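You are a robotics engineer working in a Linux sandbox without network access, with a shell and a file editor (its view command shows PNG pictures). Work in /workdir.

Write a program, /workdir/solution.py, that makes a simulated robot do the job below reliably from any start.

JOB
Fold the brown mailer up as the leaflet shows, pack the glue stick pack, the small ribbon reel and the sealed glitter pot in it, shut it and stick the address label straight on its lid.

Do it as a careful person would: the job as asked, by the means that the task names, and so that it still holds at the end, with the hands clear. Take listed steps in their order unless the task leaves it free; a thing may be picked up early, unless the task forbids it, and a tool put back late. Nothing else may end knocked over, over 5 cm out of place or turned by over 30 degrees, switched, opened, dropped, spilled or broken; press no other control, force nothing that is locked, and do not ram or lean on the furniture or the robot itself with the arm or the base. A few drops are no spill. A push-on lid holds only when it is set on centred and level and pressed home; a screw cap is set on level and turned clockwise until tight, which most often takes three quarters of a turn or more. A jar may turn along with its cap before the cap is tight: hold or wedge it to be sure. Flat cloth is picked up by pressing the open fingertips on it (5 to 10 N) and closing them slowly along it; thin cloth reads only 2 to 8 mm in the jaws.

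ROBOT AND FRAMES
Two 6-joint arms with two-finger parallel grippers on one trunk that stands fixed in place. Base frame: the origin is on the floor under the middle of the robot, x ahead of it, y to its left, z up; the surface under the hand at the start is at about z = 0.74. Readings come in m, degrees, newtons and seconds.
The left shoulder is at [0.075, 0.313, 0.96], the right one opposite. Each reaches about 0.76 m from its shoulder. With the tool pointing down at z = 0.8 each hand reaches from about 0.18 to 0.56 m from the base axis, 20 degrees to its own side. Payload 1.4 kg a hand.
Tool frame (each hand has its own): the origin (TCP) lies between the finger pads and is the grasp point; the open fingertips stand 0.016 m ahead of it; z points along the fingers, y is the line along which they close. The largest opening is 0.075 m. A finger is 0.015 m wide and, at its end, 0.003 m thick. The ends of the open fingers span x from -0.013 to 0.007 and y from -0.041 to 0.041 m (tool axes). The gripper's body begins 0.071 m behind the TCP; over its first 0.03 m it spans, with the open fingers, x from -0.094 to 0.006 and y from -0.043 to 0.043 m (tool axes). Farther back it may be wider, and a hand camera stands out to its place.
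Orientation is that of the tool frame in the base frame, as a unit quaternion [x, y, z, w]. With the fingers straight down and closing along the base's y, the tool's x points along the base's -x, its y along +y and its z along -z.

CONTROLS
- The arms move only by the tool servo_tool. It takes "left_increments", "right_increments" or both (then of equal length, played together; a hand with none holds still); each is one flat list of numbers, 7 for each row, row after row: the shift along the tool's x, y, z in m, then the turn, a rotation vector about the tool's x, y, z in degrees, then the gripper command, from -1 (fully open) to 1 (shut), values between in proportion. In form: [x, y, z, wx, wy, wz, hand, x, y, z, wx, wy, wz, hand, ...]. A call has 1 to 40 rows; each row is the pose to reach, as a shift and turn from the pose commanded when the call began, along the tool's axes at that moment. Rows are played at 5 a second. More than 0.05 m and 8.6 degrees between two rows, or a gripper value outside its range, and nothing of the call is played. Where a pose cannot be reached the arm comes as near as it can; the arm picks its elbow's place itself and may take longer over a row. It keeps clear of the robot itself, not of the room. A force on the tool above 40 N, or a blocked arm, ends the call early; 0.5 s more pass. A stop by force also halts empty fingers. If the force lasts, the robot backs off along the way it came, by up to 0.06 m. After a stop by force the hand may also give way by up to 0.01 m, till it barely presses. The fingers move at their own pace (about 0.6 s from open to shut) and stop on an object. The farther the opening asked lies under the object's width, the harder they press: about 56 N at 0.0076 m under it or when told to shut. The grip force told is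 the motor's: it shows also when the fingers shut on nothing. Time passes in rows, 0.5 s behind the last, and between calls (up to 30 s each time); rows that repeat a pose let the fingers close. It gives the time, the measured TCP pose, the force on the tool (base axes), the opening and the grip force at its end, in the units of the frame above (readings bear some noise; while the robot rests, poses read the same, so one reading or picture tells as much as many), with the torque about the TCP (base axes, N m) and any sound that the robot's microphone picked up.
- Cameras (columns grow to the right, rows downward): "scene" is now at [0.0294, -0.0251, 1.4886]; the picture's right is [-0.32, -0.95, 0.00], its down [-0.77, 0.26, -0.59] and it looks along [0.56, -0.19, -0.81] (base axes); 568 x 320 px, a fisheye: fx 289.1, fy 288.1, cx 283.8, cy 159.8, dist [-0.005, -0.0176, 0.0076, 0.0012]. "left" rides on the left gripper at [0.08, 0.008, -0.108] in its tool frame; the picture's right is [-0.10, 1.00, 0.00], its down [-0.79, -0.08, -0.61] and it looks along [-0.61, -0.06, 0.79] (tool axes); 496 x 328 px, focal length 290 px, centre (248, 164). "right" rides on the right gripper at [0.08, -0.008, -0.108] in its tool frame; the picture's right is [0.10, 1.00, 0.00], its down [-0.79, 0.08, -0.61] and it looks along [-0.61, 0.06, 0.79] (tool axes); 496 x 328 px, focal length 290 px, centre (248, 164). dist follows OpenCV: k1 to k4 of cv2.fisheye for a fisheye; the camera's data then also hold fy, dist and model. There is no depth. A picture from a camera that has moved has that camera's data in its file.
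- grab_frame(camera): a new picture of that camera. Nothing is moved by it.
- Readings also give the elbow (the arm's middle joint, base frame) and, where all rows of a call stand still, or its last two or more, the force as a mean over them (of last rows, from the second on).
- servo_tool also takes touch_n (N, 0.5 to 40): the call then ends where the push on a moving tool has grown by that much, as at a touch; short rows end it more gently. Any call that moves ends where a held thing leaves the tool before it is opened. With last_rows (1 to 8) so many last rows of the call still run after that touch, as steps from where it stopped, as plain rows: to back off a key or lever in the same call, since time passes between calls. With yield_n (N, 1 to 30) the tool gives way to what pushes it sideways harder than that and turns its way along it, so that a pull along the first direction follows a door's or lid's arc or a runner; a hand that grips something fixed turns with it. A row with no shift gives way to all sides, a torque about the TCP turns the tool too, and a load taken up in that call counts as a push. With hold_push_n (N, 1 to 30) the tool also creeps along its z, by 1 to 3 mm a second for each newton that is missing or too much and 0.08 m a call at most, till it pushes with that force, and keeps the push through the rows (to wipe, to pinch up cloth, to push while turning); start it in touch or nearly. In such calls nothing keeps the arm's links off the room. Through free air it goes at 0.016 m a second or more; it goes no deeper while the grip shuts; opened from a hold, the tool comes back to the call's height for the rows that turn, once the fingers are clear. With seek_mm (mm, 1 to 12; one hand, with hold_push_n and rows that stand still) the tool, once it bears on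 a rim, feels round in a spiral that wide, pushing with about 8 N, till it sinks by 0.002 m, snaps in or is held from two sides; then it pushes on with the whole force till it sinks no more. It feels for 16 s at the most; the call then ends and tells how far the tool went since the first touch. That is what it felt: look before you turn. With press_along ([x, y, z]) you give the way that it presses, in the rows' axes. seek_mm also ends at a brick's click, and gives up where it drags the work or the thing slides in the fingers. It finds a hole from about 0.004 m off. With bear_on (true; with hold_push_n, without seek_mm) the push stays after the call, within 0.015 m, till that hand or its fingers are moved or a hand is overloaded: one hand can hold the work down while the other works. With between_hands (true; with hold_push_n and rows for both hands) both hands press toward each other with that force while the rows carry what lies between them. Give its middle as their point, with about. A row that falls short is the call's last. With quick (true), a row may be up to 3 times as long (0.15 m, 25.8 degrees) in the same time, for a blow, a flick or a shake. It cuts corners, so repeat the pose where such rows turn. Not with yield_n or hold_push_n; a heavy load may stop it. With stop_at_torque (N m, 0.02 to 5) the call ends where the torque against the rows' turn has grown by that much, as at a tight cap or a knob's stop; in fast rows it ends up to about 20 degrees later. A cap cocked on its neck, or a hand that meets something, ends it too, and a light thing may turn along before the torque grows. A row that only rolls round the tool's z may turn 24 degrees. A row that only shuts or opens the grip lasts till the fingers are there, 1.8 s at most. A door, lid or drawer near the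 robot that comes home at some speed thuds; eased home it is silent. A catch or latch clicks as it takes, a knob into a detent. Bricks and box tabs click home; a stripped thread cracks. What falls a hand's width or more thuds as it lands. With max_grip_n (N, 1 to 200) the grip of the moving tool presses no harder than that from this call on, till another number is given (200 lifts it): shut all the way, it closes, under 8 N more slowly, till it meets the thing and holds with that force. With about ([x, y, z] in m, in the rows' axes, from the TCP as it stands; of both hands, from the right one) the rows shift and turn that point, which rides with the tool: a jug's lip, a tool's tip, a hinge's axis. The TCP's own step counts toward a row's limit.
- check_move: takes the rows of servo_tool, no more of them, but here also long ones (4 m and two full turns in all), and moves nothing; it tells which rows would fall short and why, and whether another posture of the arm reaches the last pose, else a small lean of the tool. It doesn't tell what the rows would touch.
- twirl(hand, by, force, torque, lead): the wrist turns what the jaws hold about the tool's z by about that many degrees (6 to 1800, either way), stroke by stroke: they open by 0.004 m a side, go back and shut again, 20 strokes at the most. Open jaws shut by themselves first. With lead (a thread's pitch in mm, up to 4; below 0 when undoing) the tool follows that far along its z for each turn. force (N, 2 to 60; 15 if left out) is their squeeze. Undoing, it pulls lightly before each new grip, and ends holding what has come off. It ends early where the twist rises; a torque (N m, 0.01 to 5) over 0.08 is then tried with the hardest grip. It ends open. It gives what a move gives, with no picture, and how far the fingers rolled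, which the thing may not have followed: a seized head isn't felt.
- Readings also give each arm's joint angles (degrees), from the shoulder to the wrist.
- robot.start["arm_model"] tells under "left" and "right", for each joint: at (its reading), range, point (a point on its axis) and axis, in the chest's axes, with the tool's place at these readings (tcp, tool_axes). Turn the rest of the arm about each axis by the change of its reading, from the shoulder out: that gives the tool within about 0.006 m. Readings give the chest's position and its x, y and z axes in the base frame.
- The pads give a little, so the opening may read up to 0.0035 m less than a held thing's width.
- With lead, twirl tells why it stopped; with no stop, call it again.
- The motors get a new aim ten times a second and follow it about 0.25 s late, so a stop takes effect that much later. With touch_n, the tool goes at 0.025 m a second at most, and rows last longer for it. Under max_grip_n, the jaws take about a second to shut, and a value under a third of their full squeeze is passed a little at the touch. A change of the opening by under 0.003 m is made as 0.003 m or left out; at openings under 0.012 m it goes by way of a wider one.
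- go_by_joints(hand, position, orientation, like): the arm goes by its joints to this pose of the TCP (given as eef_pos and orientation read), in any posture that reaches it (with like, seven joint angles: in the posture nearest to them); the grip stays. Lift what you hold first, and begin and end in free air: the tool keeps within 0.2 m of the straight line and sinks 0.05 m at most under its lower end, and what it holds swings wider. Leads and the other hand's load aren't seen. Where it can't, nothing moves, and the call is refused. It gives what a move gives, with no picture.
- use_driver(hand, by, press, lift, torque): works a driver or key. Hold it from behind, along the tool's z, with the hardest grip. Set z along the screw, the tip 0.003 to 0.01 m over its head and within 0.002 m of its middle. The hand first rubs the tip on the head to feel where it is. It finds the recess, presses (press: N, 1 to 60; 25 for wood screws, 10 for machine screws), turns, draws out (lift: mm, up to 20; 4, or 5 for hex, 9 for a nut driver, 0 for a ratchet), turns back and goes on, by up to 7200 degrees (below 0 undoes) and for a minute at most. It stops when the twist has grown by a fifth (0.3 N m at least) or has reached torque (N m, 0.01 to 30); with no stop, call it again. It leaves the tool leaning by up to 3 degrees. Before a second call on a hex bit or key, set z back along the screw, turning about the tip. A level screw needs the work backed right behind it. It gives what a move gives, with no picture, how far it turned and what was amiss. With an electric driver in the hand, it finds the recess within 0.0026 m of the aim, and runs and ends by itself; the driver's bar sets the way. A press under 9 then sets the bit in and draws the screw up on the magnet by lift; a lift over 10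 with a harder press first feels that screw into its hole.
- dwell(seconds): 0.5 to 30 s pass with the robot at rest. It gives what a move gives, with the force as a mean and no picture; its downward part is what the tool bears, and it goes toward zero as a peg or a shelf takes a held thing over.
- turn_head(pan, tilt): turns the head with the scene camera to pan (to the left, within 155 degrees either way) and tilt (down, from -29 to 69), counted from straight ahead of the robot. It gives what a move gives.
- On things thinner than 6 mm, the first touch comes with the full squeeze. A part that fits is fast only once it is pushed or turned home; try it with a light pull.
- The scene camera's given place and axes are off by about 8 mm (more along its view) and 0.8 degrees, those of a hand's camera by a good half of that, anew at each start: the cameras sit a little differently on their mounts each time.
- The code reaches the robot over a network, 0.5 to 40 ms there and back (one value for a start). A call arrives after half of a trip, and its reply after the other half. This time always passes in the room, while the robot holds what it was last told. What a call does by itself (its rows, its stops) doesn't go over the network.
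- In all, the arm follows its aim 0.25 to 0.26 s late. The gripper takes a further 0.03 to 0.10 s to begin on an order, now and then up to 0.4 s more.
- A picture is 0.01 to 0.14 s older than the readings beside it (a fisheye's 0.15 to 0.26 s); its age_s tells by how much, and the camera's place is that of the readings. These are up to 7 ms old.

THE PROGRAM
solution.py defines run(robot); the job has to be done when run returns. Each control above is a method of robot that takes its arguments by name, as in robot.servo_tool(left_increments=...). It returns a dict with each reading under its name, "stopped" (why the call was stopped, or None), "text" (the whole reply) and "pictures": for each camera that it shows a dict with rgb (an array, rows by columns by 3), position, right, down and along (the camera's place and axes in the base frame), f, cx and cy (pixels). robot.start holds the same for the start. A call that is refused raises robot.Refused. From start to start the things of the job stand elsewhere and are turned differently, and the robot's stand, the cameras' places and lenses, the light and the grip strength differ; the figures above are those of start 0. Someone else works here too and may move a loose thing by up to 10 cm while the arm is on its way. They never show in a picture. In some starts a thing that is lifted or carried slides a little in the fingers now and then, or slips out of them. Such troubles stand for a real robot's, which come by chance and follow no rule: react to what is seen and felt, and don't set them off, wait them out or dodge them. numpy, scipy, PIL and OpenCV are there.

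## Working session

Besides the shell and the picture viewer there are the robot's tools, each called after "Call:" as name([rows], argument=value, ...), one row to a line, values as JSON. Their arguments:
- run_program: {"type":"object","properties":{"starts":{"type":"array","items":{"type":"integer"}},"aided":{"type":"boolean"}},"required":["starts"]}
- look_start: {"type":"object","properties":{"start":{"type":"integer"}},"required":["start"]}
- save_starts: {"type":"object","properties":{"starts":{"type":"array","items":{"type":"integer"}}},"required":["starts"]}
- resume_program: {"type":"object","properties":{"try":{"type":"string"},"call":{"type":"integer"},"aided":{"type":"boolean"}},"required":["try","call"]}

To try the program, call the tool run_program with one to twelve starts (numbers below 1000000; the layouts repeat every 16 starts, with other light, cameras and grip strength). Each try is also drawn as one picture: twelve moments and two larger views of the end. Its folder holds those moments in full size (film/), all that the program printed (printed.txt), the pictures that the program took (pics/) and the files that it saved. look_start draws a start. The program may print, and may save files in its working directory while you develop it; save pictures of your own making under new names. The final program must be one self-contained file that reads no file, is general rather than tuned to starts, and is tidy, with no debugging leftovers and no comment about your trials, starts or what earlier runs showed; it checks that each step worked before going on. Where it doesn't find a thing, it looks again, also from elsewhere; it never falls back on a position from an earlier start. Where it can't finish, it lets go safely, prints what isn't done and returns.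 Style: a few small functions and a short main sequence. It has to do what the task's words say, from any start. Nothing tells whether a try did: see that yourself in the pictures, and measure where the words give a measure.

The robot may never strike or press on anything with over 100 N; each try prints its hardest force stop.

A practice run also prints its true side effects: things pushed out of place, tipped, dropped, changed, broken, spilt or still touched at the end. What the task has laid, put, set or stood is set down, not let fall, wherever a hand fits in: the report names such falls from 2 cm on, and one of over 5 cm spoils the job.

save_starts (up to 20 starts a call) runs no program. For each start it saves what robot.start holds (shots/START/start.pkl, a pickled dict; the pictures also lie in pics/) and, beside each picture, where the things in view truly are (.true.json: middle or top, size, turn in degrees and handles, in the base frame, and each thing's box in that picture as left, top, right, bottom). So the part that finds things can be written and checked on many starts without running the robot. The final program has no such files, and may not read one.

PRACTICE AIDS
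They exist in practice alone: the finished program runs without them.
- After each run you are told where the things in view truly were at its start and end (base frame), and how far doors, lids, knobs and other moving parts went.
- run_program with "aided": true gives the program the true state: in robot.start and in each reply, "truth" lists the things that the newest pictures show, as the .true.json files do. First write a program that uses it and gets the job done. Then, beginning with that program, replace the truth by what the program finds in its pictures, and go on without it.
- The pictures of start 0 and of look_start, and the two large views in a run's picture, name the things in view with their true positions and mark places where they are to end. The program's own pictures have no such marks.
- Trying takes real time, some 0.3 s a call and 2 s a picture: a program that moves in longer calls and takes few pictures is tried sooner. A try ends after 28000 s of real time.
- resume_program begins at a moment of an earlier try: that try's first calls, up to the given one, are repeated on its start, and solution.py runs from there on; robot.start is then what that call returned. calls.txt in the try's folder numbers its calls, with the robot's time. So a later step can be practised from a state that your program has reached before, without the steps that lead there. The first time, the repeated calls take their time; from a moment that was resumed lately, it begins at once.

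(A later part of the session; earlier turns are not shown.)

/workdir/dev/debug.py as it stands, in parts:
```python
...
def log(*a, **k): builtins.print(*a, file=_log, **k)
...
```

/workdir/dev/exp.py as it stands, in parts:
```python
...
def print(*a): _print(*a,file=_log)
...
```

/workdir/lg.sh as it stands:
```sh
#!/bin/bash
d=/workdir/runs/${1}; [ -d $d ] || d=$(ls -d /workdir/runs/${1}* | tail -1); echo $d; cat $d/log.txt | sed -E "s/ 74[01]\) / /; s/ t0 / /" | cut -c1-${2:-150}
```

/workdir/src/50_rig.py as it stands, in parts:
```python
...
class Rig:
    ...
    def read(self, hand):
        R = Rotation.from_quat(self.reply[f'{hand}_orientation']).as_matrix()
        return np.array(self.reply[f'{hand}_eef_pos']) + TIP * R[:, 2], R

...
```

```bash
cd /workdir; ./lg.sh 101_start37 175 | awk '/^-- 2 /,0' | grep -vE "look (left|right)|^==" | head -90
```

```text
-- 2 turning the mailer
122 carry: r(-1 58 180) e(-1 -3 3) F(1 -2 1) w74 | (357 -22 169 LbackE=-13
124 grip r(-1 58 179) F(2 -1 1) w2.0/52N | (356 -23 742) 170 flap=2
125 carry: r(-132 33 185) e(-15 -2 8) F(-2 -2 1) w2/52N | (472 -86 746) -91 t5 back=100 flap=-10 lid=-0
126 grip r(-125 35 181) F(0 -1 0) w40.1/0N | (472 -86 -91 back=98 flap=1 lid=0
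127 carry: r(-124 66 217) e(-0 1 1) F(5 1 -2) w40 | (466 -91 -94 back=86
135   look scene FAIL n240 0.05  (405 -75 -90) front=22~1 back=33~3 LbackE=-23~3 RbackE=-21~2 | (466 -91 -94 
135   look scene ok n304 0.81  (466 -87 -94) front=22~1 back=87~1 LbackE=-22~2 RbackE=-20~2 | (466 -91 -94 
135 SURVEY back 87>87/86 cpu1.1
-- 3 folding the front wall
136 come_down: l(-16 10 25) e(0 3 6) F(1 1 2) w0 | (466 -91 -94 
139 press: l(-20 4 2) e(-3 -4 -5) F(-0 0 14) w0 | (466 -91 -94 
140 nudge: r(43 29 138) e(-3 1 4) F(1 -0 1) w0 | (466 -91 -94 
142 nudge: r(48 82 130) e(2 4 1) F(-0 -1 -1) w0 | (466 -91 -94 back=74
143 nudge: r(84 8 173) e(1 2 -2) F(-0 -0 -1) w0 | (466 -91 -94 
145 let_go: l(-15 7 97) e(2 -1 1) F(-2 -2 -0) w0 | (466 -91 -94 
147 bend_front_wall: r(72 25 25) e(-1 2 5) F(1 -3 1) w0 l(56 -81 36) e(-1 2 -2) F(-0 -1 2) w50 | (466 -91 -94 
149 press: r(76 19 -1) e(2 -4 -9) F(1 -0 20) w0 | (466 -91 -94 
150 bend_front_wall: l(55 -85 18) e(-1 -1 0) F(-0 0 1) w50 | (466 -91 -94 
151 bend: l(54 -11 30) e(-16 -2 -4) F(-4 -9 13) w20 | (467 -91 -95 front=142 LfrontE=-14 RfrontE=-14
152 wait 10 | (468 -91 -95 front=144 LfrontE=-22 RfrontE=-22
153 bend: l(35 -86 103) e(-1 0 -3) F(-1 0 -1) w30 | (468 -91 -95 front=86 LfrontE=-9 RfrontE=-9
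155 bend_front_wall: r(113 2 115) e(-0 -1 -3) F(0 0 -1) w0 | (468 -91 -95 
161   look scene ok n353 0.82  (468 -87 -95) front=84~1 back=75~1 LfrontE=-15~3 LbackE=-20~2 RfrontE=-14~3 RbackE=-19~1 | (468 -91 -95 
161 SURVEY back 76>75/74 front 88>84/86 cpu0.9
-- 4 folding the left ears
162 come_down: r(18 10 18) e(2 3 -0) F(0 -1 1) w0 | (468 -91 -95 
165 press: r(21 3 0) e(5 -5 -6) F(0 -3 19) w0 | (468 -91 -95 
   >> left hand out of reach, approached as far as the arm can: row 9 (row 9: the arm can't take that pose from this posture; short by 0.004 m and 1.0 degrees)
   !! a move ended early: out of reach {'left': [-33, -31, -33]}
166 bend_ear: l(-170 86 85) e(-59 -1 81) F(-0 -4 1) w0 | (468 -91 -95 
   TROUBLE a move ended early: out of reach
167 retreat: l(-189 79 111) e(-2 -2 1) F(-1 5 -0) w0 | (468 -91 -95 
170 retreat: r(91 -81 5) e(28 -61 -59) F(0 0 -1) w0 | (424 -117 -93 front=80
177   look scene FAIL n250 0.09  (469 -87 -95) front=-3~3 back=3~3 LfrontE=-39~3 LbackE=-45~3 RfrontE=-10~1 RbackE=-19~1 | (424 -117 -93 
177   look scene ok n360 0.82  (425 -114 -93) front=78~1 back=74~1 LfrontE=-9~2 LbackE=-15~2 RfrontE=-9~1 RbackE=-18~1 | (424 -117 -93 
177 SURVEY back 75>74/74 front 84>78/80 LbackE -19>-15/-13 LfrontE -9>-9/-9 cpu3.3
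178 come_down: r(21 13 22) e(5 5 4) F(-0 1 0) w0 | (424 -117 -93 
181 press: r(19 2 -0) e(2 -6 -7) F(1 -3 23) w0 | (424 -117 -93 
182 bend_ear: l(-117 79 3) e(-4 -6 -1) F(-1 -2 1) w0 | (424 -117 -93 
184 bend: l(-52 30 11) e(-0 0 -4) F(1 0 0) w0 | (424 -117 -93 back=81 LbackE=152
185 wait 10 | (424 -117 -93 
186 bend: l(-142 -1 72) e(0 0 -2) F(1 2 -1) w0 | (424 -117 -93 LbackE=91
188 bend_ear: l(-112 -85 8) e(-0 -1 3) F(-0 0 1) w0 | (425 -117 -93 
190 bend: l(-59 -37 6) e(-1 -9 -8) F(-1 1 2) w0 | (425 -117 -93 front=82 LfrontE=160
191 bear: l(-62 -33 7) e(-0 -12 -8) F(0 -2 0) w0 | (425 -117 -93 LfrontE=156
192 bear: l(-64 -31 7) e(-1 -12 -8) F(1 -1 1) w0 | (425 -117 -93 LfrontE=150
193 wait 10 | (425 -117 -93 
194 bend: l(-139 -24 78) e(-0 -2 -0) F(0 3 -0) w0 | (425 -117 -93 LfrontE=86
197 let_go: r(12 7 95) e(-4 -1 -2) F(-0 -0 -1) w0 | (425 -117 -93 
203   look scene ok n339 0.82  (426 -114 -93) front=79~1 back=80~1 LfrontE=81~3 LbackE=90~3 RfrontE=-9~1 RbackE=-18~1 | (425 -117 -93 
203 SURVEY back 74>80/80 front 78>80/82 LbackE 89>91/91 LfrontE 89>82/86 cpu1.6
-- 5 folding the right ears
204 come_down: l(-16 9 21) e(0 1 2) F(-1 -1 2) w0 | (425 -117 -93 
206 press: l(-18 7 3) e(-1 -1 -4) F(-2 -2 17) w0 | (425 -117 -93 
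207 bend_ear: r(109 85 4) e(-3 -1 -3) F(0 1 -0) w0 | (425 -117 -93 
209 bend: r(82 68 29) e(30 40 15) F(11 2 8) w0 | (425 -115 -93 RbackE=63
210 bear: r(83 62 32) e(21 48 16) F(1 13 -7) w0 | (426 -115 742) -93 back=93 RbackE=60 Rwing=-3
211 bear: r(84 58 33) e(18 51 16) F(0 12 -5) w0 | (425 -115 742) -94 t1 
212 bear: r(84 58 33) e(18 51 16) F(0 12 -6) w0 | (425 -115 742) -94 t1 
213 wait 10 | (424 -115 742) -94 RbackE=59
214 bend: r(141 3 74) e(-0 7 3) F(0 1 -1) w0 | (424 -114 -94 back=86 RbackE=31 Rwing=-1
216 bend_ear: r(114 -90 3) e(2 -5 -3) F(-0 -1 1) w0 | (424 -115 -94 lid=-1
218 bend: r(76 -60 15) e(19 -32 2) F(11 -3 7) w0 | (426 -112 -95 back=85 front=93 RfrontE=52
219 bear: r(76 -62 12) e(9 -49 -3) F(3 -8 2) w0 | (426 -112 -95 RfrontE=62
220 bear: r(76 -62 13) e(6 -55 -4) F(1 -8 2) w0 | (426 -112 -95 RfrontE=64
221 bear: r(76 -62 13) e(6 -55 -4) F(1 -8 3) w0 | (426 -112 -95 
222 wait 10 | (427 -112 -95 
223 bend: r(116 -36 81) e(-22 -15 4) F(-2 -1 -0) w0 | (429 -113 -94 back=84 front=86 RfrontE=36
226 let_go: l(-15 9 94) e(1 1 -3) F(1 3 -1) w0 | (429 -113 -94 
232   look scene ok n342 0.85  (430 -111 -93) front=84~1 back=83~1 LfrontE=82~2 LbackE=91~2 RfrontE=36~2 RbackE=29~2 | (429 -113 -94 
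232 SURVEY back 80>83/84 front 80>84/86 RbackE 89>30/31 RfrontE 89>37/36 cpu1.7
   TROUBLE the right back ear did not stay bent
237   look scene ok n341 0.84  (430 -110 -93) front=84~1 back=83~1 LfrontE=83~1 LbackE=91~1 RfrontE=36~2 RbackE=29~2 | (429 -113 -94 
237 SURVEY back 83>83/84 front 84>84/86 RbackE 30>30/31 RfrontE 37>36/36 cpu1.6
238 come_down: l(-15 6 19) e(1 -2 1) F(-1 -3 0) w0 | (429 -113 -94 
240 press: l(-18 7 2) e(-2 -1 -4) F(-3 -3 16) w0 | (429 -114 -94 
   >> stopped in row 16 (right hand): the force on the tool passed its limit at 40 N (the readings are from after the stop); the commanded pose is now the measured one
   !! a move ended early: stopped in row 16 (right hand): the force on the tool passed its limit at 40 N (the readings are from after the stop); the commanded pose is now the 
241 bend_ear: r(140 49 28) e(12 -4 19) F(0 -1 -0) w0 | (430 -115 -94 
   TROUBLE a move ended early: stopped in row 16 (right hand): the force on the tool passed its limit at 40 N (the readings are from after the stop); the commanded pose is now
242 retreat: r(183 36 92) e(-0 -0 -2) F(-0 -1 -0) w0 | (430 -115 -94 
244 retreat: l(-65 -17 62) e(-6 -4 -9) F(2 2 -1) w0 | (430 -114 -94 
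250   look scene ok n341 0.84  (431 -111 -93) front=84~1 back=83~1 LfrontE=83~1 LbackE=91~1 RfrontE=36~2 RbackE=29~2 | (430 -114 -94 
250 SURVEY back 83>82/84 front 84>84/86 RbackE 30>30/31 RfrontE 36>37/36 cpu1.6
251 come_down: l(-16 5 19) e(0 -3 0) F(-2 -2 1) w0 | (430 -114 -94 
253 press: l(-17 6 3) e(-0 -2 -4) F(-2 -2 15) w0 | (430 -114 -94 
254 bend_ear: r(144 55 25) e(15 1 16) F(7 -5 12) w0 | (430 -114 -94 
   >> stopped in row 7 (right hand): the force on the tool passed its limit at 40 N (the readings are from after the stop); the commanded pose is now the measured one
   !! a move ended early: stopped in row 7 (right hand): the force on the tool passed its limit at 40 N (the readings are from after the stop); the commanded pose is now the m
```

View /workdir/runs/101_start37/film.png

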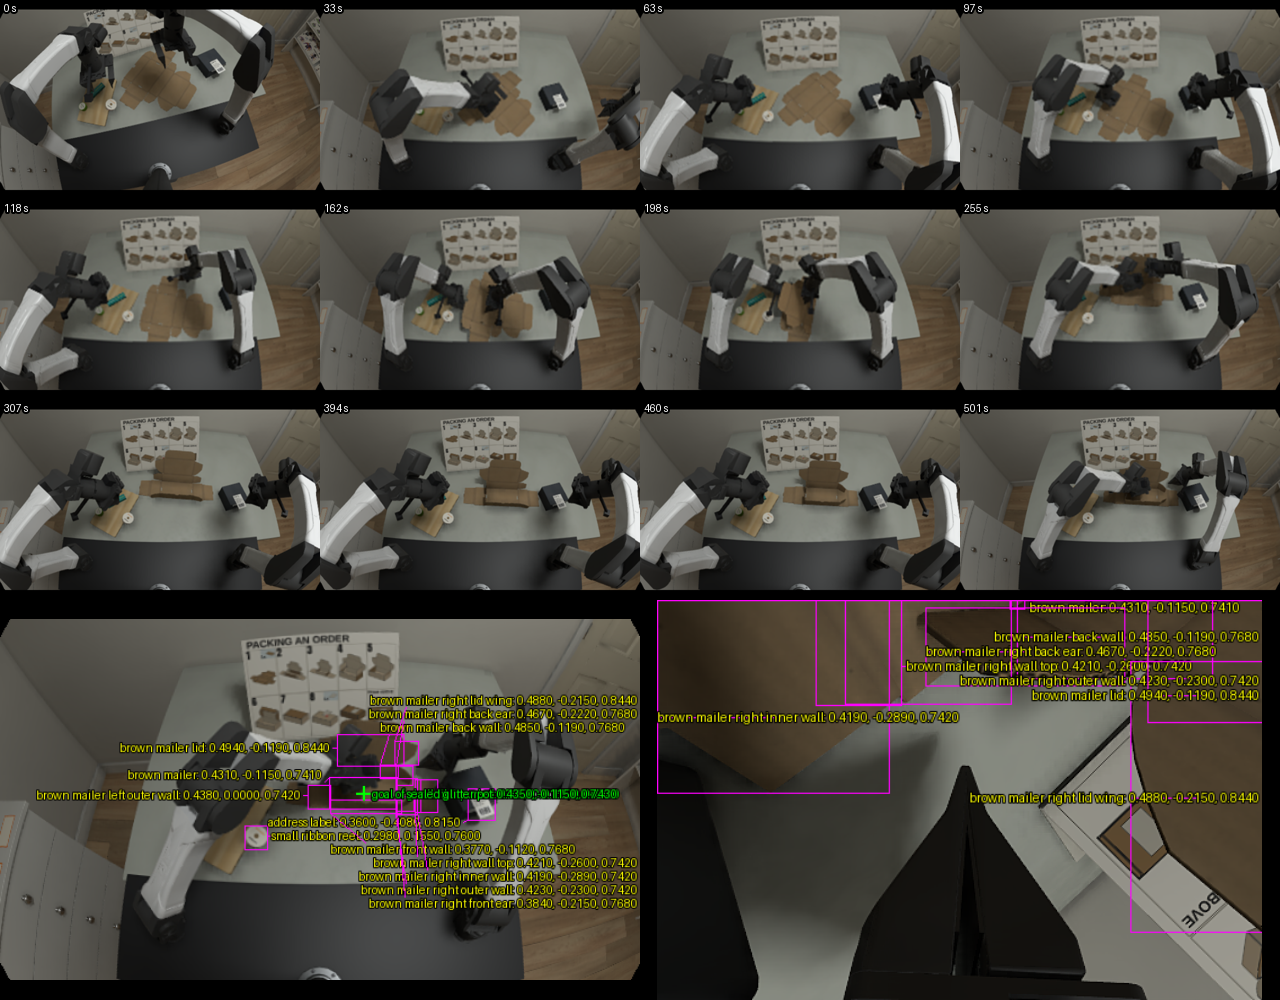

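```bash
cd /workdir; ./lg.sh 101_start43 150 | awk '/^-- 2 /,0' | grep -vE "look (left|right|scene ok)|^==" | grep -E "^--|SURVEY|carry|!!|FAIL" | head -30;  ./lg.sh 101_start43 150 | awk '/^-- 7 /,0' | grep -vE "look |^==|>> stopped" | head -80
```

```text
-- 2 turning the mailer
155 carry: r(0 46 179) e(0 -4 2) F(-0 -1 1) w75 | (364 56 177 LbackE=-39
158 carry: r(-131 46 180) e(-4 1 3) F(-1 0 0) w2/53N | (455 7 743) -91 t1 back=98 flap=-3
160 carry: r(-129 75 214) e(-1 -1 -2) F(3 1 -1) w40 | (455 7 -91 
169 SURVEY back 91>91/95 cpu0.6
-- 3 folding the front wall
195 SURVEY back 76>76/80 front 88>85/86 cpu1.0
-- 4 folding the left ears
220 SURVEY back 76>81/85 front 85>81/82 LbackE 89>91/92 LfrontE 89>84/87 cpu1.6
-- 5 folding the right ears
246 SURVEY back 81>69/72 front 81>82/82 RbackE 89>78/78 RfrontE 89>97/95 cpu1.7
-- 6 starting the right wall
265 SURVEY Router 23>20/20 cpu0.5
-- 7 rolling the right wall
346   look scene FAIL n282 0.05  (461 6 -90) front=89~2 back=89~2 LfrontE=85~1 LbackE=91~1 RfrontE=97~1 RbackE=78~1 Router=96~3 Rtop=55~1 Rinner=-60~3
346 SURVEY Router 55>51/88 Rinner 55>61/86 cpu1.5
   !! a pose is out of reach {'right': [-101, -87]}
364 SURVEY Router 51>50/50 Rinner 61>61/86 cpu0.9
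   !! a pose is out of reach {'right': [-102, -87]}
    log('--', k, step.name); carry_out(rig, step); mark(rig, f's{k + 1}')
  File "solution.py", line 1903, in carry_out
-- 7 rolling the right wall
266 come_down: l(-14 9 25) e(2 1 7) F(2 3 -0) w0 | (463 5 -90 back=74
268 press: l(-19 4 3) e(-3 -3 -4) F(-1 -1 18) w0 | (463 5 -90 
269 raise_side: r(177 -16 102) e(1 4 0) F(1 -3 -1) w60 | (463 5 -90 
272 raise_side: r(170 -12 29) e(-6 8 5) F(-1 -2 3) w60 | (463 5 -90 
275 raise_side: r(125 -25 80) e(2 -5 -6) F(-1 2 0) w30 | (463 5 -90 Rinner=4 Router=53 Rtop=4
276 crease_top: r(138 -26 51) e(9 -2 13) F(4 -4 11) w30 | (463 5 -90 Rinner=2 Router=34 Rtop=1
277 grip r(138 -29 40) F(5 -1 4) w2.1/53N | (463 5 -91 Rinner=4 Rtop=4
278 crease_top: r(144 -30 30) e(10 -6 -4) F(2 3 3) w2/52N | (463 5 -91 Rinner=19 Router=22 Rtop=14
279 crease_top: r(147 -32 18) e(9 -8 -7) F(0 3 2) w2/52N | (463 5 -92 Rinner=45 Router=10
280 crease_top: r(147 -32 12) e(7 -8 -5) F(2 0 3) w2/52N | (463 5 -92 Rinner=74 Router=4
281 crease_top: r(141 -32 33) e(11 -8 -5) F(2 2 1) w2/52N | (463 5 -92 Rinner=53 Router=25 Rtop=5
282 grip r(139 -33 33) F(-1 1 -0) w25.2/0N | (463 5 -92 Rinner=42 Router=26 Rtop=2
283 crease_top: r(141 -28 102) e(2 -4 -3) F(-1 4 -0) w25 | (463 5 -92 Rinner=36 Router=25 Rtop=1
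285 square_walls: r(171 19 160) e(1 -1 -0) F(-1 3 0) w0 | (463 5 -92 
288 nudge: r(113 116 90) e(-2 -2 -1) F(-0 -2 -0) w0 | (463 5 -92 
290 nudge: r(110 43 111) e(4 1 -4) F(-1 6 -1) w0 | (463 5 -92 back=92 lid=3 RbackE=77 Rwing=6
291 nudge: r(158 123 137) e(4 6 -0) F(-1 3 -1) w0 | (463 5 -92 back=90 lid=-2 Rwing=1
294 square_walls: r(169 9 152) e(-1 -11 -8) F(0 2 -0) w0 | (463 5 -92 
297 nudge: r(67 -77 52) e(0 9 11) F(1 -2 1) w0 | (463 5 -92 Router=16
299 nudge: r(65 -53 44) e(1 -1 -3) F(2 -4 2) w0 | (463 5 -92 front=93
300 nudge: r(92 -97 93) e(-4 1 1) F(-1 1 -1) w0 | (463 5 -92 front=87
302 roll_side: r(191 -11 47) e(1 0 1) F(2 -1 2) w10 | (463 5 -92 
304 roll_side: r(111 -10 47) e(-2 1 -0) F(1 0 3) w72 | (463 5 -92 back=84 RbackE=86 Rinner=86 Router=72 Rtop=12
305 roll_side: r(85 -13 48) e(-3 -2 -5) F(1 -2 2) w52 | (463 5 -92 Rinner=96 Router=74 Rtop=8
306 roll_side: r(71 -13 48) e(-1 -2 -5) F(3 -1 2) w45 | (463 5 -92 RbackE=90 Rinner=92 Router=90 Rtop=7
307 roll_side: r(70 -15 32) e(0 -4 -9) F(0 0 2) w48 | (463 5 -92 RbackE=89 Rinner=113 Router=89 Rtop=10
308 roll_side: r(70 -17 17) e(-0 -6 -9) F(-1 2 1) w43 | (463 5 -92 RfrontE=90 Rinner=124 Router=85 Rtop=8
309 roll_side: r(72 -18 9) e(2 -7 -5) F(1 -1 2) w42 | (463 5 -92 back=85 RfrontE=89 Rinner=127
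310 seat_tab: r(74 -16 9) e(-2 -5 -5) F(-3 1 -2) w37/48N | (463 5 -92 Rinner=140 Router=88 Rtop=-4
311 seat_tab: r(75 -16 9) e(-11 -5 -6) F(-6 2 -5) w36/45N | (463 4 -92 
312 seat_tab: r(82 -17 6) e(-7 -6 -7) F(-9 -4 7) w36/43N | (463 1 -91 
313 seat_tab: r(82 -17 6) e(-7 -6 -7) F(-9 -1 8) w36/44N | (463 1 -91 
314 seat_tab: r(78 -15 8) e(-7 -4 -3) F(2 -3 1) w36/42N | (463 1 -91 Rinner=141
315 seat_tab: r(76 -17 8) e(0 -6 -6) F(2 -1 0) w36/31N | (463 1 -91 
316 seat_tab: r(78 -15 9) e(-8 -4 -6) F(-6 5 -1) w35/50N | (463 1 -91 Rinner=142 Rtop=-5
317 seat_tab: r(84 -17 6) e(-5 -6 -7) F(-14 2 9) w35/49N | (463 0 -90 
318 seat_tab: r(84 -17 6) e(-5 -6 -7) F(-11 1 8) w35/48N | (463 0 -90 
319 seat_tab: r(79 -15 8) e(-6 -4 -3) F(2 -3 -1) w35/49N | (463 -1 742) -90 
320 seat_tab: r(77 -17 8) e(2 -6 -6) F(3 -3 0) w35/26N | (463 0 -90 Router=89 Rtop=-4
321 seat_tab: r(80 -15 9) e(-6 -4 -6) F(-5 2 0) w34/49N | (463 0 -90 Rinner=144 Rtop=-4
322 seat_tab: r(84 -18 6) e(-5 -7 -7) F(-9 -2 13) w34/48N | (463 -1 -90 
323 seat_tab: r(84 -18 6) e(-5 -7 -7) F(-8 -0 14) w34/48N | (463 -1 -90 
324 seat_tab: r(80 -15 8) e(-5 -4 -3) F(1 -3 1) w34/45N | (463 -1 -90 Rtop=-3
325 grip r(80 -15 8) F(0 -0 -0) w33.2/43N | (463 -1 -90 
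326 seat_tab: r(111 -55 34) e(26 -8 -43) F(-5 12 -22) w33/43N | (431 -39 755) -95 t8 Louter=8 Rtop=-1
328 click_tab: r(105 -27 60) e(27 -26 -12) F(-2 8 -19) w15/51N | (455 -27 767) -92 t16 Louter=16 lid=-3 Rinner=127 Router=90 Rtop=46
331 press: r(99 -25 39) e(21 -25 -21) F(3 4 -14) w9/50N | (459 -16 756) -93 t9 Louter=9 Rinner=121 Rtop=58
332 let_go: r(107 -22 67) e(29 -21 -33) F(-0 10 -27) w11/52N | (461 -28 775) -93 t13 Louter=7 Rtop=56
335 let_go: l(-22 19 112) e(-3 12 16) F(-1 -0 3) w0 | (476 10 846) -91 t4 Rinner=119 Rtop=60
   TROUBLE the tab did not click
337 retreat: l(-61 -9 163) e(6 -3 -9) F(2 3 0) w0 | (479 51 889) -86 t10 Rinner=118 Rtop=61
339 grip r(33 17 167) F(1 -1 -0) w27.9/2N | (480 42 854) -80 t21 front=85 Rinner=114 Router=88 Rtop=38
340 retreat: r(26 -27 338) e(-22 2 107) F(-2 2 1) w28 | (490 54 743) -74 t1 back=83 LfrontE=86 lid=-4 RfrontE=87 Rinner=86
346 SURVEY Router 55>51/88 Rinner 55>61/86 cpu1.5
347 come_down: l(-13 9 23) e(4 1 4) F(0 0 2) w0 | (490 54 743) -74 t1 RbackE=80
350 press: l(-19 6 2) e(-3 -2 -4) F(-2 -2 17) w0 | (489 54 -74 Louter=10 Router=50
351 square_walls: r(169 18 152) e(-1 -2 -8) F(-1 -5 -1) w0 | (489 54 -74 
   !! a pose is out of reach {'right': [-101, -87]}
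353 nudge: r(169 20 157) e(55 -76 53) F(-0 3 1) w0 | (489 54 -74 
   TROUBLE a pose is out of reach
354 retreat: r(169 20 157) e(-0 -0 0) F(0 3 0) w0 | (489 54 -74 
356 retreat: l(-66 -14 63) e(-2 2 -3) F(1 1 -0) w0 | (490 54 742) -74 Louter=9
364 SURVEY Router 51>50/50 Rinner 61>61/86 cpu0.9
365 come_down: l(-15 9 22) e(2 1 3) F(-1 -2 1) w0 | (490 54 742) -74 
367 press: l(-19 5 2) e(-2 -3 -4) F(-2 -2 17) w0 | (489 54 -74 Louter=10
368 square_walls: r(173 12 162) e(3 -8 2) F(-1 -5 -2) w0 | (489 54 -74 
   !! a pose is out of reach {'right': [-102, -87]}
370 nudge: r(173 13 165) e(59 -83 62) F(-1 -0 1) w0 | (489 54 -74 
Traceback (most recent call last):
  File "solution.py", line 1991, in run
    try: test(robot)
         ~~~~^^^^^^^
  File "solution.py", line 2039, in test
    def test(robot): go(robot)
                     ~~^^^^^^^
  File "solution.py", line 2035, in go
    log('--', k, step.name); carry_out(rig, step); mark(rig, f's{k + 1}')
                             ~~~~~~~~~^^^^^^^^^^^
  File "solution.py", line 1903, in carry_out
```

View /workdir/runs/101_start43/film.png

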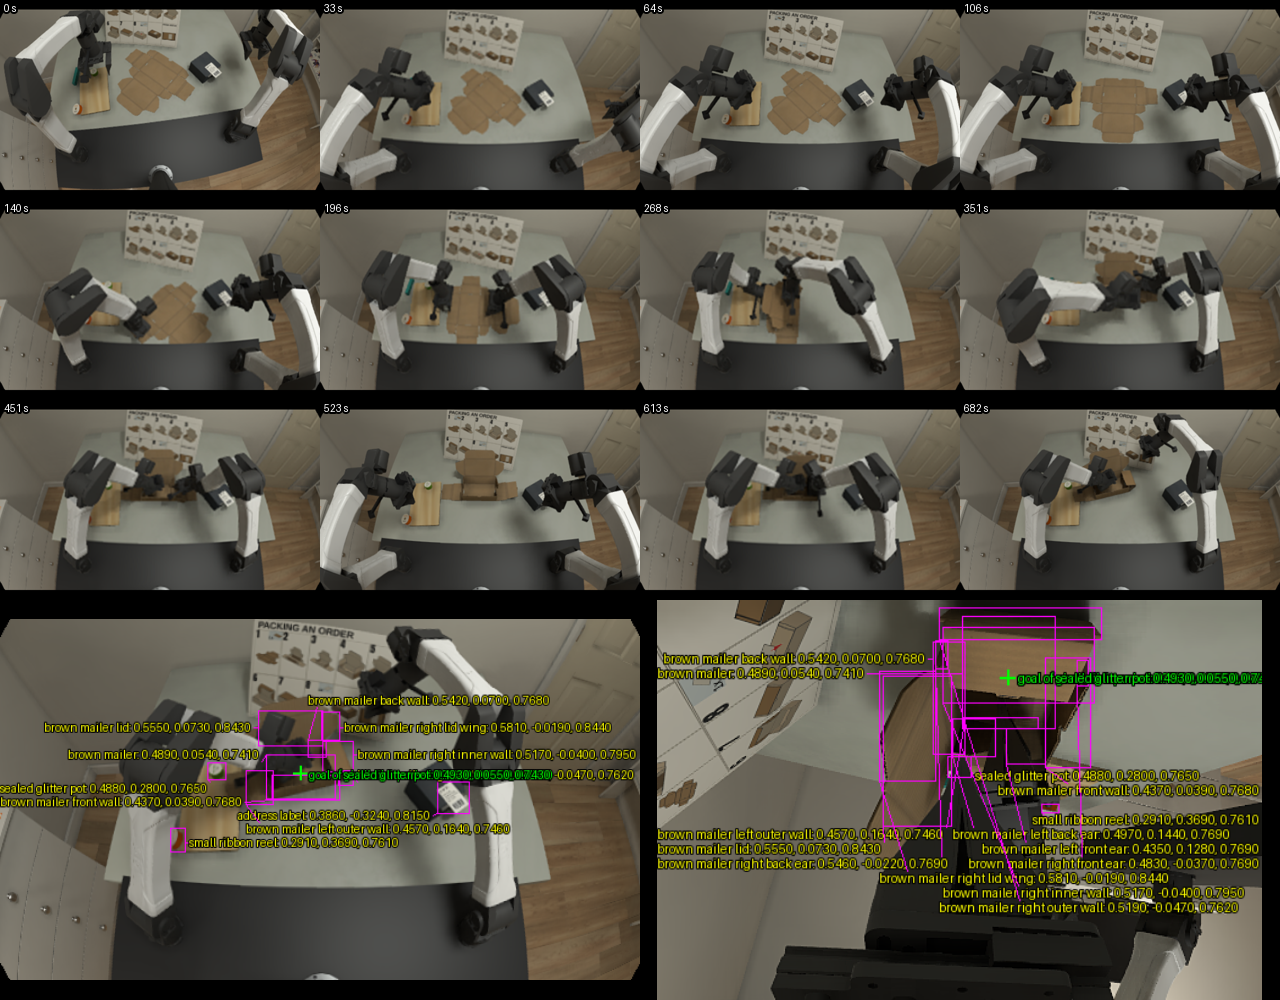

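```bash
cd /workdir; ./lg.sh 101_start33 170 | awk '/^-- 15 /,0' | grep -E "items"; ./lg.sh 101_start33 160 | awk '/^-- 16 /,0' | grep -vE "look (scene|right) ok|^==|>> stopped|look left ok n... " | head -64; grep SURVEY runs/101_start33/log.txt | tail -12; cat dev/kit.py
```

```text
   items pack(-3 33 12) y-1 reel(-25 -8 15) y109 t0 pot(42 -7 16) y-17 t0 label(350 144 75) y27 t0
-- 16 shutting the lid
561 hold_wall: l(-111 -28 99) e(-1 -4 -1) F(-1 -2 0) w0 | (433 -136 -92 
564 hold_wall: l(-84 -14 71) e(-0 2 1) F(-1 -3 -0) w0 | (433 -136 -92 
566 hold_wall: l(-85 -18 50) e(-1 -2 -9) F(-1 -0 17) w0 | (433 -136 -92 
567 tuck_flap: r(-38 134 174) e(0 -0 1) F(0 -2 -0) w12 | (433 -136 -92 
569 tuck_flap: r(-39 87 177) e(-1 2 0) F(0 2 0) w12 | (433 -136 -92 back=90 flap=62 lid=-29
570 tuck_flap: r(-39 61 179) e(-2 2 2) F(1 -2 -0) w21 | (433 -136 -92 flap=67 lid=-17
571 tuck_flap: r(-37 25 165) e(-1 1 1) F(-0 -0 1) w38 | (433 -136 -92 flap=74 lid=4
572 tuck_flap: r(-37 0 139) e(-1 -4 -3) F(-1 4 3) w44 | (433 -136 -92 flap=90 lid=21
573 tuck_flap: r(-36 2 128) e(1 -6 -3) F(-1 -2 3) w39 | (433 -136 -92 flap=106
574 tuck_flap: r(-37 -1 121) e(1 -11 -4) F(0 -0 4) w32 | (433 -136 -92 flap=121 Lwing=86 lid=28
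575 tuck_flap: r(-38 -10 105) e(1 -11 -7) F(1 -2 5) w32 | (433 -136 -92 flap=129 Lwing=90 lid=38
576 tuck_flap: r(-38 -9 97) e(0 -1 -4) F(1 -2 3) w32 | (433 -136 -92 back=91 flap=139 Lwing=92 lid=39
577 tuck_flap: r(-40 -16 88) e(-1 5 2) F(-2 3 1) w32/3N | (433 -136 -92 flap=140 Lwing=95 lid=46
578 tuck_flap: r(-40 -21 80) e(-2 6 4) F(0 -1 5) w32/3N | (433 -136 -92 flap=140 Lwing=96 lid=53
579 tuck_flap: r(-39 -26 78) e(-1 6 0) F(-2 2 -2) w32/4N | (433 -136 -92 flap=132 Lwing=97 lid=59
580 tuck_flap: r(-38 -30 80) e(-0 6 -1) F(-1 1 3) w34/4N | (433 -136 -92 flap=120 lid=62
581 tuck_flap: r(-38 -39 75) e(-0 6 -6) F(-1 4 2) w51/1N | (433 -136 -92 flap=82 Lwing=100 lid=68
582 let_go: l(-85 -20 80) e(-1 -4 -8) F(1 2 -2) w0 | (433 -136 742) -92 flap=79 Lwing=95
586 press_lid: r(-33 -49 59) e(4 -1 -9) F(0 0 7) w51/1N | (428 -140 -91 flap=64 Lwing=91 lid=83
587 press_lid: r(-33 -50 53) e(5 -1 -4) F(2 -2 16) w51 | (428 -140 -91 flap=52 front=91 lid=86
588 wait 10 | (428 -140 -91 flap=47
589 let_go: r(-37 -50 115) e(0 -1 -2) F(-0 0 -2) w51 | (429 -138 -91 flap=65 lid=53
595 SURVEY lid 91>57/53 cpu0.7
   TROUBLE the lid did not stay bent
600 SURVEY lid 57>57/53 cpu0.6
601 hold_wall: l(-111 -24 101) e(-1 0 1) F(-1 -1 2) w0 | (429 -138 -91 
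604   look left FAIL n167 0.33 dtip(0 0 0) (423 -140 -91) front=87~0 back=89~0 lid=57~0 flap=85~2 LfrontE=81~1 LbackE=92~1 Louter=88~0 Ltop=90~1 Linner=103~1 Lw
605 hold_wall: l(-84 -19 69) e(-0 -2 -1) F(-1 -1 2) w0 | (429 -138 -91 Lwing=92
608 hold_wall: l(-86 -20 50) e(-2 -3 -8) F(0 -2 18) w0 | (429 -138 -91 Lwing=94
609 tuck_flap: r(-39 -41 100) e(-1 -2 -3) F(0 1 2) w61 | (429 -138 -91 
611 tuck_flap: r(-34 9 123) e(4 4 -6) F(-1 3 0) w39 | (429 -138 -91 back=90 flap=71 Rtop=82
612 tuck_flap: r(-35 -1 117) e(5 -3 -9) F(-1 3 0) w32 | (429 -138 -91 
613 tuck_flap: r(-35 -12 106) e(7 -5 -11) F(-1 2 1) w32 | (429 -138 -91 Lwing=95 lid=62
614 tuck_flap: r(-36 -19 95) e(8 -4 -10) F(-1 1 -0) w32 | (429 -138 -91 Lwing=98 lid=72
615 tuck_flap: r(-39 -20 88) e(6 1 -4) F(-0 -1 2) w32 | (429 -138 -91 Lwing=101 lid=78
616 tuck_flap: r(-38 -24 80) e(0 4 4) F(2 -3 7) w32 | (429 -138 -91 flap=68 Lwing=109 lid=83
617 tuck_flap: r(-36 -28 78) e(2 4 0) F(-2 0 1) w32 | (429 -138 -91 back=91 Lwing=110
618 tuck_flap: r(-28 -47 70) e(9 -12 -12) F(-0 -1 1) w35 | (429 -138 -91 Lwing=101 lid=76
619 tuck_flap: r(-28 -51 69) e(10 -7 -11) F(1 -1 2) w50 | (429 -138 -91 
620 let_go: l(-85 -17 89) e(-1 -0 1) F(3 3 0) w0 | (429 -138 -91 Lwing=92 lid=77
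624 press_lid: r(-29 -55 59) e(9 -7 -9) F(1 0 8) w50 | (428 -138 -91 flap=59 Lwing=91 lid=85
625 press_lid: r(-28 -56 54) e(9 -7 -4) F(3 -5 18) w50 | (428 -138 -91 flap=45 lid=86
626 wait 10 | (428 -138 -91 flap=41
627 let_go: r(-36 -49 117) e(1 -0 0) F(1 -1 -1) w50 | (430 -134 -92 flap=62 lid=53
633 SURVEY lid 91>57/53 cpu0.7
   TROUBLE the lid did not stay bent
638 SURVEY lid 57>57/53 cpu0.7
639 hold_wall: l(-108 -24 99) e(2 -0 -1) F(2 2 1) w0 | (430 -134 -92 
642   look left FAIL n165 0.35 dtip(0 0 0) (423 -136 -92) front=87~0 back=89~0 lid=57~0 flap=85~2 LfrontE=81~1 LbackE=92~1 Louter=88~0 Ltop=90~1 Linner=103~1 Lw
643 hold_wall: l(-84 -18 69) e(-0 -2 -1) F(-1 -1 1) w0 | (430 -134 -92 
645 hold_wall: l(-85 -19 50) e(-1 -3 -8) F(1 1 17) w0 | (430 -134 -92 Lwing=94
646 tuck_flap: r(-38 -41 99) e(-1 -2 -3) F(0 0 -0) w61 | (430 -134 -92 
648 tuck_flap: r(-33 8 123) e(5 3 -6) F(0 -1 -0) w39 | (430 -134 -92 back=90 flap=72
649 tuck_flap: r(-35 -1 117) e(7 -3 -9) F(-0 3 0) w32 | (430 -134 -92 
650 tuck_flap: r(-36 -12 106) e(8 -5 -11) F(-1 4 0) w32 | (430 -134 -92 Lwing=96 lid=62
651 tuck_flap: r(-37 -19 95) e(8 -3 -10) F(0 1 3) w32 | (430 -134 -92 Lwing=99 lid=72
652 tuck_flap: r(-39 -22 86) e(7 0 -5) F(-0 1 2) w32 | (430 -134 -92 Lwing=103 lid=79
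653 tuck_flap: r(-37 -25 80) e(0 3 4) F(-0 -1 5) w32 | (430 -134 -92 flap=68 Lwing=110 lid=83
654 tuck_flap: r(-37 -28 79) e(1 4 1) F(-1 2 0) w32 | (429 -134 -92 back=91 Lwing=111
655 tuck_flap: r(-32 -39 75) e(6 -3 -7) F(1 -1 4) w35 | (429 -134 -92 lid=82
656 tuck_flap: r(-29 -49 69) e(9 -5 -12) F(0 -1 2) w50 | (429 -134 -92 Lwing=102 lid=76
657 let_go: l(-84 -19 87) e(-0 -3 -1) F(0 0 -1) w0 | (429 -134 -92 Lwing=92
661 press_lid: r(-29 -54 58) e(9 -6 -10) F(0 0 7) w50 | (428 -135 -91 flap=58 Lwing=91 lid=85
422 SURVEY lid 2>4/1 Lwing 90>27/26 cpu1.1
427 SURVEY lid 4>4/1 Lwing 27>27/26 cpu1.0
459 SURVEY lid 4>3/0 Lwing 90>96/89 cpu1.1
483 SURVEY lid -36>-39/-40 flap 57>55/58 cpu1.1
511 SURVEY lid -39>-39/-39 flap 55>56/58 cpu1.1
536 SURVEY lid -39>-39/-39 flap 56>55/58 cpu1.2
560 SURVEY lid -39>-39/-39 flap 55>55/58 cpu1.1
595 SURVEY lid 91>57/53 cpu0.7
600 SURVEY lid 57>57/53 cpu0.6
633 SURVEY lid 91>57/53 cpu0.7
638 SURVEY lid 57>57/53 cpu0.7
670 SURVEY lid 91>57/53 cpu0.8
exec(open('/workdir/dev/lib.py').read())
DIST=[cv2.distanceTransform(np.uint8(np.pad(PANEL_MAP,200,constant_values=-1)!=k),cv2.DIST_L2,5)/1000 for k in range(len(NAMES))]
def panel_distance(k,P):
    c=np.int32(np.clip(np.round(P[:,:2]*1000+500),0,999))
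    return np.hypot(DIST[k][c[:,1],c[:,0]],np.abs(P[:,2]-0.0015))-0.0015
def tiny(n): return n.replace('right ', 'R').replace('left ', 'L').replace(' ear', 'E')
import functools,itertools
@functools.lru_cache(None)
def finger_points(opening):
    """surface points of both fingers, tip frame (mm)"""
    P=[]
    for d in np.arange(0,72,3.):
        t=np.interp(d,(0,20,40,65,72),(3,8,16,27,30)); x0=max(-10-d,-80)
        for x in np.linspace(x0,5,max(3,int((5-x0)/4))):
            tt=t*np.interp(x,(x0,x0+1+0.4*d),(0.5,1))
            for y in np.linspace(0,tt,max(2,int(tt/4))): P+=[(x,s*(y+500*opening),-d) for s in (-1,1)]
    return np.array(P)/1000
def solids(hand,way):
    B=arm_balls(hand,way.tip,way.R,way.opening)[18:]
    F=way.tip+finger_points(way.opening)@way.R.T
    return np.vstack([np.c_[F,np.zeros(len(F))],B]),len(F)
def angles_of(d): return [d.get(n,d.get(n.split(' ',1)[-1] if ' ' in n else n,0)) for n in CREASES]
def gaps(rig,ways,ang,skip=(),near_tip=0.0):
    g={}; R,t,_=fold(rig.known.pose,angles_of(ang)); S={}
    for h,w in ways.items():
        S[h],nf=solids(h,w); s=S[h]; k=h[0]+':'
        g[k+'joint']=rig.command(h,w)[1]
        g[k+'stand']=1000*np.min(np.hypot(np.maximum(s[:,0]-0.15,0),np.maximum(s[:,2]-0.85,0))-s[:,3])-15
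        far=np.linalg.norm(s[:,:3]-w.tip,axis=1)>0.03+w.opening/2
        g[k+'table']=1000*np.min(s[far,2]-s[far,3]-TABLE)
        for n,Q,tt in zip(NAMES,R,t):
            if (h[0],n) in skip: continue
            d=panel_distance(NAMES.index(n),(s[:,:3]-tt)@Q)-s[:,3]
            if n=='base' or abs(Q[2,2])>0.999 and abs(tt[2]-TABLE)<0.004: continue
            g[k+tiny(n)]=1000*d.min()
    if len(S)==2:
        a,b=[np.vstack([x[:-29:9],x[-29:]]) for x in S.values()]; D=np.linalg.norm(a[:,None,:3]-b[None,:,:3],axis=2)-a[:,None,3]-b[None,:,3]; g['hands']=1000*D.min()
        C={h:forward(h,rig.command(h,w)[0]) for h,w in ways.items()}
        g['j5']=1000*np.linalg.norm(C['left'][3][4]-C['right'][3][4])-155
        Bc={h:arm_balls(h,*C[h][:2],0.) for h in ways}
        g['wrists']=1000*min(np.min(np.linalg.norm(Bc[a][-12:,None,:3]-Bc[b][None,18:,:3],axis=2)-Bc[b][None,18:,3]) for a,b in (('left','right'),('right','left')))-75
    return g
def worst(gs,k=5):
    m={}
    for g in gs:
        for n,v in g.items(): m[n]=min(m.get(n,1e9),v)
    return ' '.join(f'{n}={v:.0f}' for v,n in sorted((v,n) for n,v in m.items())[:k])
def score(gs): return min(min(g.values()) for g in gs)
def draw(rig,ways,ang,views=((-90,0),(0,0),(-90,89)),sc=900,size=(330,330)):
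    out=[]; R,t,_=fold(rig.known.pose,angles_of(ang)); c=rig.mailer().at(0,0,0.09)
    for az,el in views:
        f=-np.array([cosd(el)*sind(az),cosd(el)*cosd(az),sind(el)]); r=unit(np.cross(f,Z)); d=np.cross(f,r); im=np.full((*size[::-1],3),255,np.uint8)
        px=lambda P:(np.c_[(P-c)@r,(P-c)@d]*sc+np.array(size)/2).astype(np.int32)
        for n,Q,tt in zip(NAMES,R,t): cv2.polylines(im,[px(PANELS[n].outline@Q.T+tt)],True,(20,90,160),1,cv2.LINE_AA)
        for (h,w),col in zip(ways.items(),((200,0,0),(0,150,0))):
            S=solids(h,w)[0]
            for q,s in zip(px(S[:,:3]),S[:,3]): cv2.circle(im,tuple(int(v) for v in q),int(s*sc),col,1,cv2.LINE_AA)
        out.append(im)
    return out
def posed(x=0.39,y=-0.03,yaw=-90,**ang):
    rig=fake_rig(); rig.known.state[POSE]=x,y,yaw; rig.known.state[ANGLES]=angles_of({k.replace('_',' '):v for k,v in ang.items()}); return rig
def envelope(rig,hand,way):
    """clearance from things beside the blank: low on the left, feeder on the right"""
    s=solids(hand,way)[0]; m=rig.mailer(); q=(s[:,:3]-m.origin)@m.axes
    return 1000*min(np.min(np.hypot(np.maximum(0.25-q[:,0],0),np.maximum(q[:,2]-0.078,0))-s[:,3]),np.min(np.hypot(np.maximum(q[:,0]+0.22,0),np.maximum(q[:,2]-0.04,0))-s[:,3]))
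def intrusion(rig,hand,way,ang,name,side=-1,beyond=0.012):
    """signed clearance (mm) of the finger, but for its tip, from the given side of a panel"""
    R,t,_=fold(rig.known.pose,angles_of(ang)); k=NAMES.index(name); s=solids(hand,way)[0]
    s=s[(np.linalg.norm(s[:,:3]-way.tip,axis=1)>beyond+way.opening/2)&(s[:,3]==0)]; P=(s[:,:3]-t[k])@R[k]
    over=(panel_at(P)==k)&(side*(P[:,2]-0.0015)>-0.02)
    return 1000*np.min(side*(P[over,2]-0.0015)-0.0015,initial=0.05)
def optimise(f,x0,sig,n=300,seed=0):
    rng=np.random.default_rng(seed); x=np.array(x0,float); best=f(x)
    for i in range(n):
        y=x+np.array(sig)*rng.normal(size=len(x))*(rng.random(len(x))<0.5)*(1-0.8*i/n); v=f(y)
        if v>best: x,best=y,v
    return x,best
def soft(gs):
    m={}
    for g in gs:
        for n,v in g.items(): m[n]=min(m.get(n,1e9),v)
    v=np.array(list(m.values())); return -4*np.log(np.exp(-np.clip(v,-100,60)/4).sum())
```

```bash
cd /workdir; cat > dev/tk.py <<'E'
import glob,re,sys
for f in sorted(sum((glob.glob(f'/workdir/runs/{p}*/log.txt') for p in sys.argv[1:]),[])):
    st={'lid':0,'flap':0,'Lwing':0,'Rwing':0,'Linner':0,'Rinner':0}; cur=[]
    for l in open(f).read().split('\n'):
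        if '|' in l:
            for k,v in re.findall(r'(\w+)=(-?\d+)',l.split('|')[-1]): st[k]=int(v)
        m=re.match(r'\d+ tuck_flap: r\((\S+) (\S+) (\S+)\) e\((\S+) (\S+) (\S+)\) F\((\S+) (\S+) (\S+)\)',l)
        if m:
            if not cur: pre=f"w{st['Lwing']},{st['Rwing']} i{st['Linner']},{st['Rinner']}"
            cur.append(f"{st['lid']}/{st['flap']}({m[5]},{m[6]})")
        if 'SURVEY' in l and cur: print(f.split('/')[-2][:3]+f.split('/')[-2][9:],pre,*cur[-8:],'->',st['lid']); cur=[]
E
python3 dev/tk.py 099 101
```

```text
09917 w87,82 i84,92 33/119(-15,-5) 36/132(-9,-7) 40/140(2,-1) 48/140(8,5) 55/139(7,5) 61/129(6,0) 65/111(4,-2) 68/104(7,-4) -> 91
09918 w92,88 i84,91 37/121(-18,-4) 37/136(-11,-6) 40/136(-2,-1) 47/137(6,7) 57/134(6,5) 63/123(4,-0) 68/104(2,-4) 73/102(3,-7) -> 92
09919 w88,82 i84,92 35/119(-15,-3) 38/131(-8,-4) 43/135(0,1) 49/136(7,8) 58/134(6,5) 64/123(4,0) 74/102(-2,-9) 75/102(1,-7) -> 91
09920 w88,82 i84,91 35/118(-14,-6) 44/124(-15,-10) 52/130(-12,-12) 53/135(-4,-6) 60/134(4,1) 64/125(3,-1) 68/107(2,-5) 74/102(3,-8) -> 91
09921 w83,88 i85,89 39/115(-16,-5) 47/127(-16,-12) 50/132(-9,-12) 50/136(0,-4) 61/133(5,1) 67/123(3,-3) 74/102(-2,-10) 78/100(1,-12) -> 91
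09922 w88,89 i84,87 40/121(-18,-3) 41/134(-10,-5) 42/139(1,1) 50/139(8,9) 61/136(6,4) 68/125(4,-3) 74/102(1,-7) 79/99(3,-9) -> 91
09924 w86,85 i84,93 33/119(-13,-3) 41/129(-11,-6) 44/134(-4,-1) 51/136(2,5) 58/134(4,4) 65/124(4,-1) 69/104(1,-5) 72/102(4,-7) -> 91
09925 w86,87 i84,90 42/113(-15,-4) 56/113(-21,-15) 64/117(-21,-18) 62/127(-13,-15) 67/127(2,-3) 72/111(1,-6) 76/100(-0,-9) 80/98(2,-12) -> 91
09926 w83,84 i84,90 32/118(-13,-4) 36/131(-9,-5) 42/135(-1,-2) 50/135(4,3) 58/134(4,3) 64/123(4,-2) 68/104(1,-5) 72/103(4,-7) -> 92
09927 w85,83 i84,88 34/121(-13,-2) 41/130(-10,-5) 45/135(-1,-1) 54/135(3,3) 59/135(4,3) 64/125(4,-0) 69/108(3,-5) 74/102(5,-8) -> 91
09929 w84,86 i84,89 38/118(-16,-3) 40/131(-10,-5) 44/136(0,-1) 48/136(7,8) 58/134(6,4) 64/125(5,0) 69/103(2,-4) 74/102(4,-7) -> 91
10132 w89,86 i84,86 40/117(-19,-5) 42/130(-13,-7) 44/136(-2,-2) 49/136(6,6) 60/132(5,5) 68/116(0,-2) 73/102(-1,-7) 77/100(2,-9) -> 91
10133 w82,91 i84,96 28/121(-11,-4) 38/129(-11,-7) 39/139(-1,-4) 46/140(5,2) 53/140(6,4) 59/132(6,0) 62/120(6,-1) 68/82(6,-6) -> 53
10133 w94,91 i84,96 53/71(-3,-9) 62/71(-5,-11) 72/71(-4,-10) 78/71(1,-4) 83/68(4,4) 83/68(4,0) 76/68(-12,-12) 76/68(-7,-11) -> 53
10133 w94,91 i84,96 53/72(-3,-9) 62/72(-5,-11) 72/72(-3,-10) 79/72(0,-5) 83/68(3,4) 83/68(4,1) 82/68(-3,-7) 76/68(-5,-12) -> 53
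10135 w88,82 i84,86 40/117(-17,-7) 53/126(-20,-16) 58/131(-15,-18) 58/136(-7,-13) 64/134(5,-0) 66/126(7,-2) 70/106(4,-6) 75/101(7,-8) -> 91
10138 w86,88 i84,91 40/119(-20,-3) 41/132(-13,-5) 44/137(-1,1) 52/137(6,6) 61/135(6,4) 68/124(4,-2) 76/101(-1,-9) 79/99(2,-10) -> 91
10139 w85,82 i84,90 30/126(-14,-5) 32/136(-7,-6) 38/140(3,-0) 47/140(8,4) 54/138(6,4) 61/130(4,-1) 66/115(2,-5) 67/104(6,-4) -> 92
10140 w86,85 i84,92 33/121(-14,-4) 40/130(-10,-6) 44/136(-2,-2) 48/138(6,5) 57/136(5,5) 62/128(5,1) 62/128(7,1) 62/128(11,1) -> 92
10142 w83,84 i84,91 36/119(-15,-3) 39/132(-11,-7) 43/137(-2,-3) 51/137(4,1) 58/137(6,3) 63/127(5,-0) 69/106(1,-5) 72/102(4,-7) -> 91
10144 w85,88 i84,91 40/106(-12,-0) 54/112(-17,-10) 64/112(-19,-16) 73/115(-19,-23) 73/115(-3,-4) 73/101(-2,-5) 76/100(-4,-8) 79/99(-0,-9) -> 91
10146 w90,84 i84,94 32/119(-14,-3) 39/131(-11,-7) 43/136(-3,-3) 50/137(3,2) 58/135(4,3) 66/121(0,-3) 72/102(-3,-9) 74/102(1,-10) -> 91
10147 w88,88 i84,93 33/120(-16,-5) 37/133(-9,-7) 40/139(2,-2) 47/139(8,5) 56/137(6,5) 64/126(3,-1) 70/107(1,-6) 73/102(4,-8) -> 91
```

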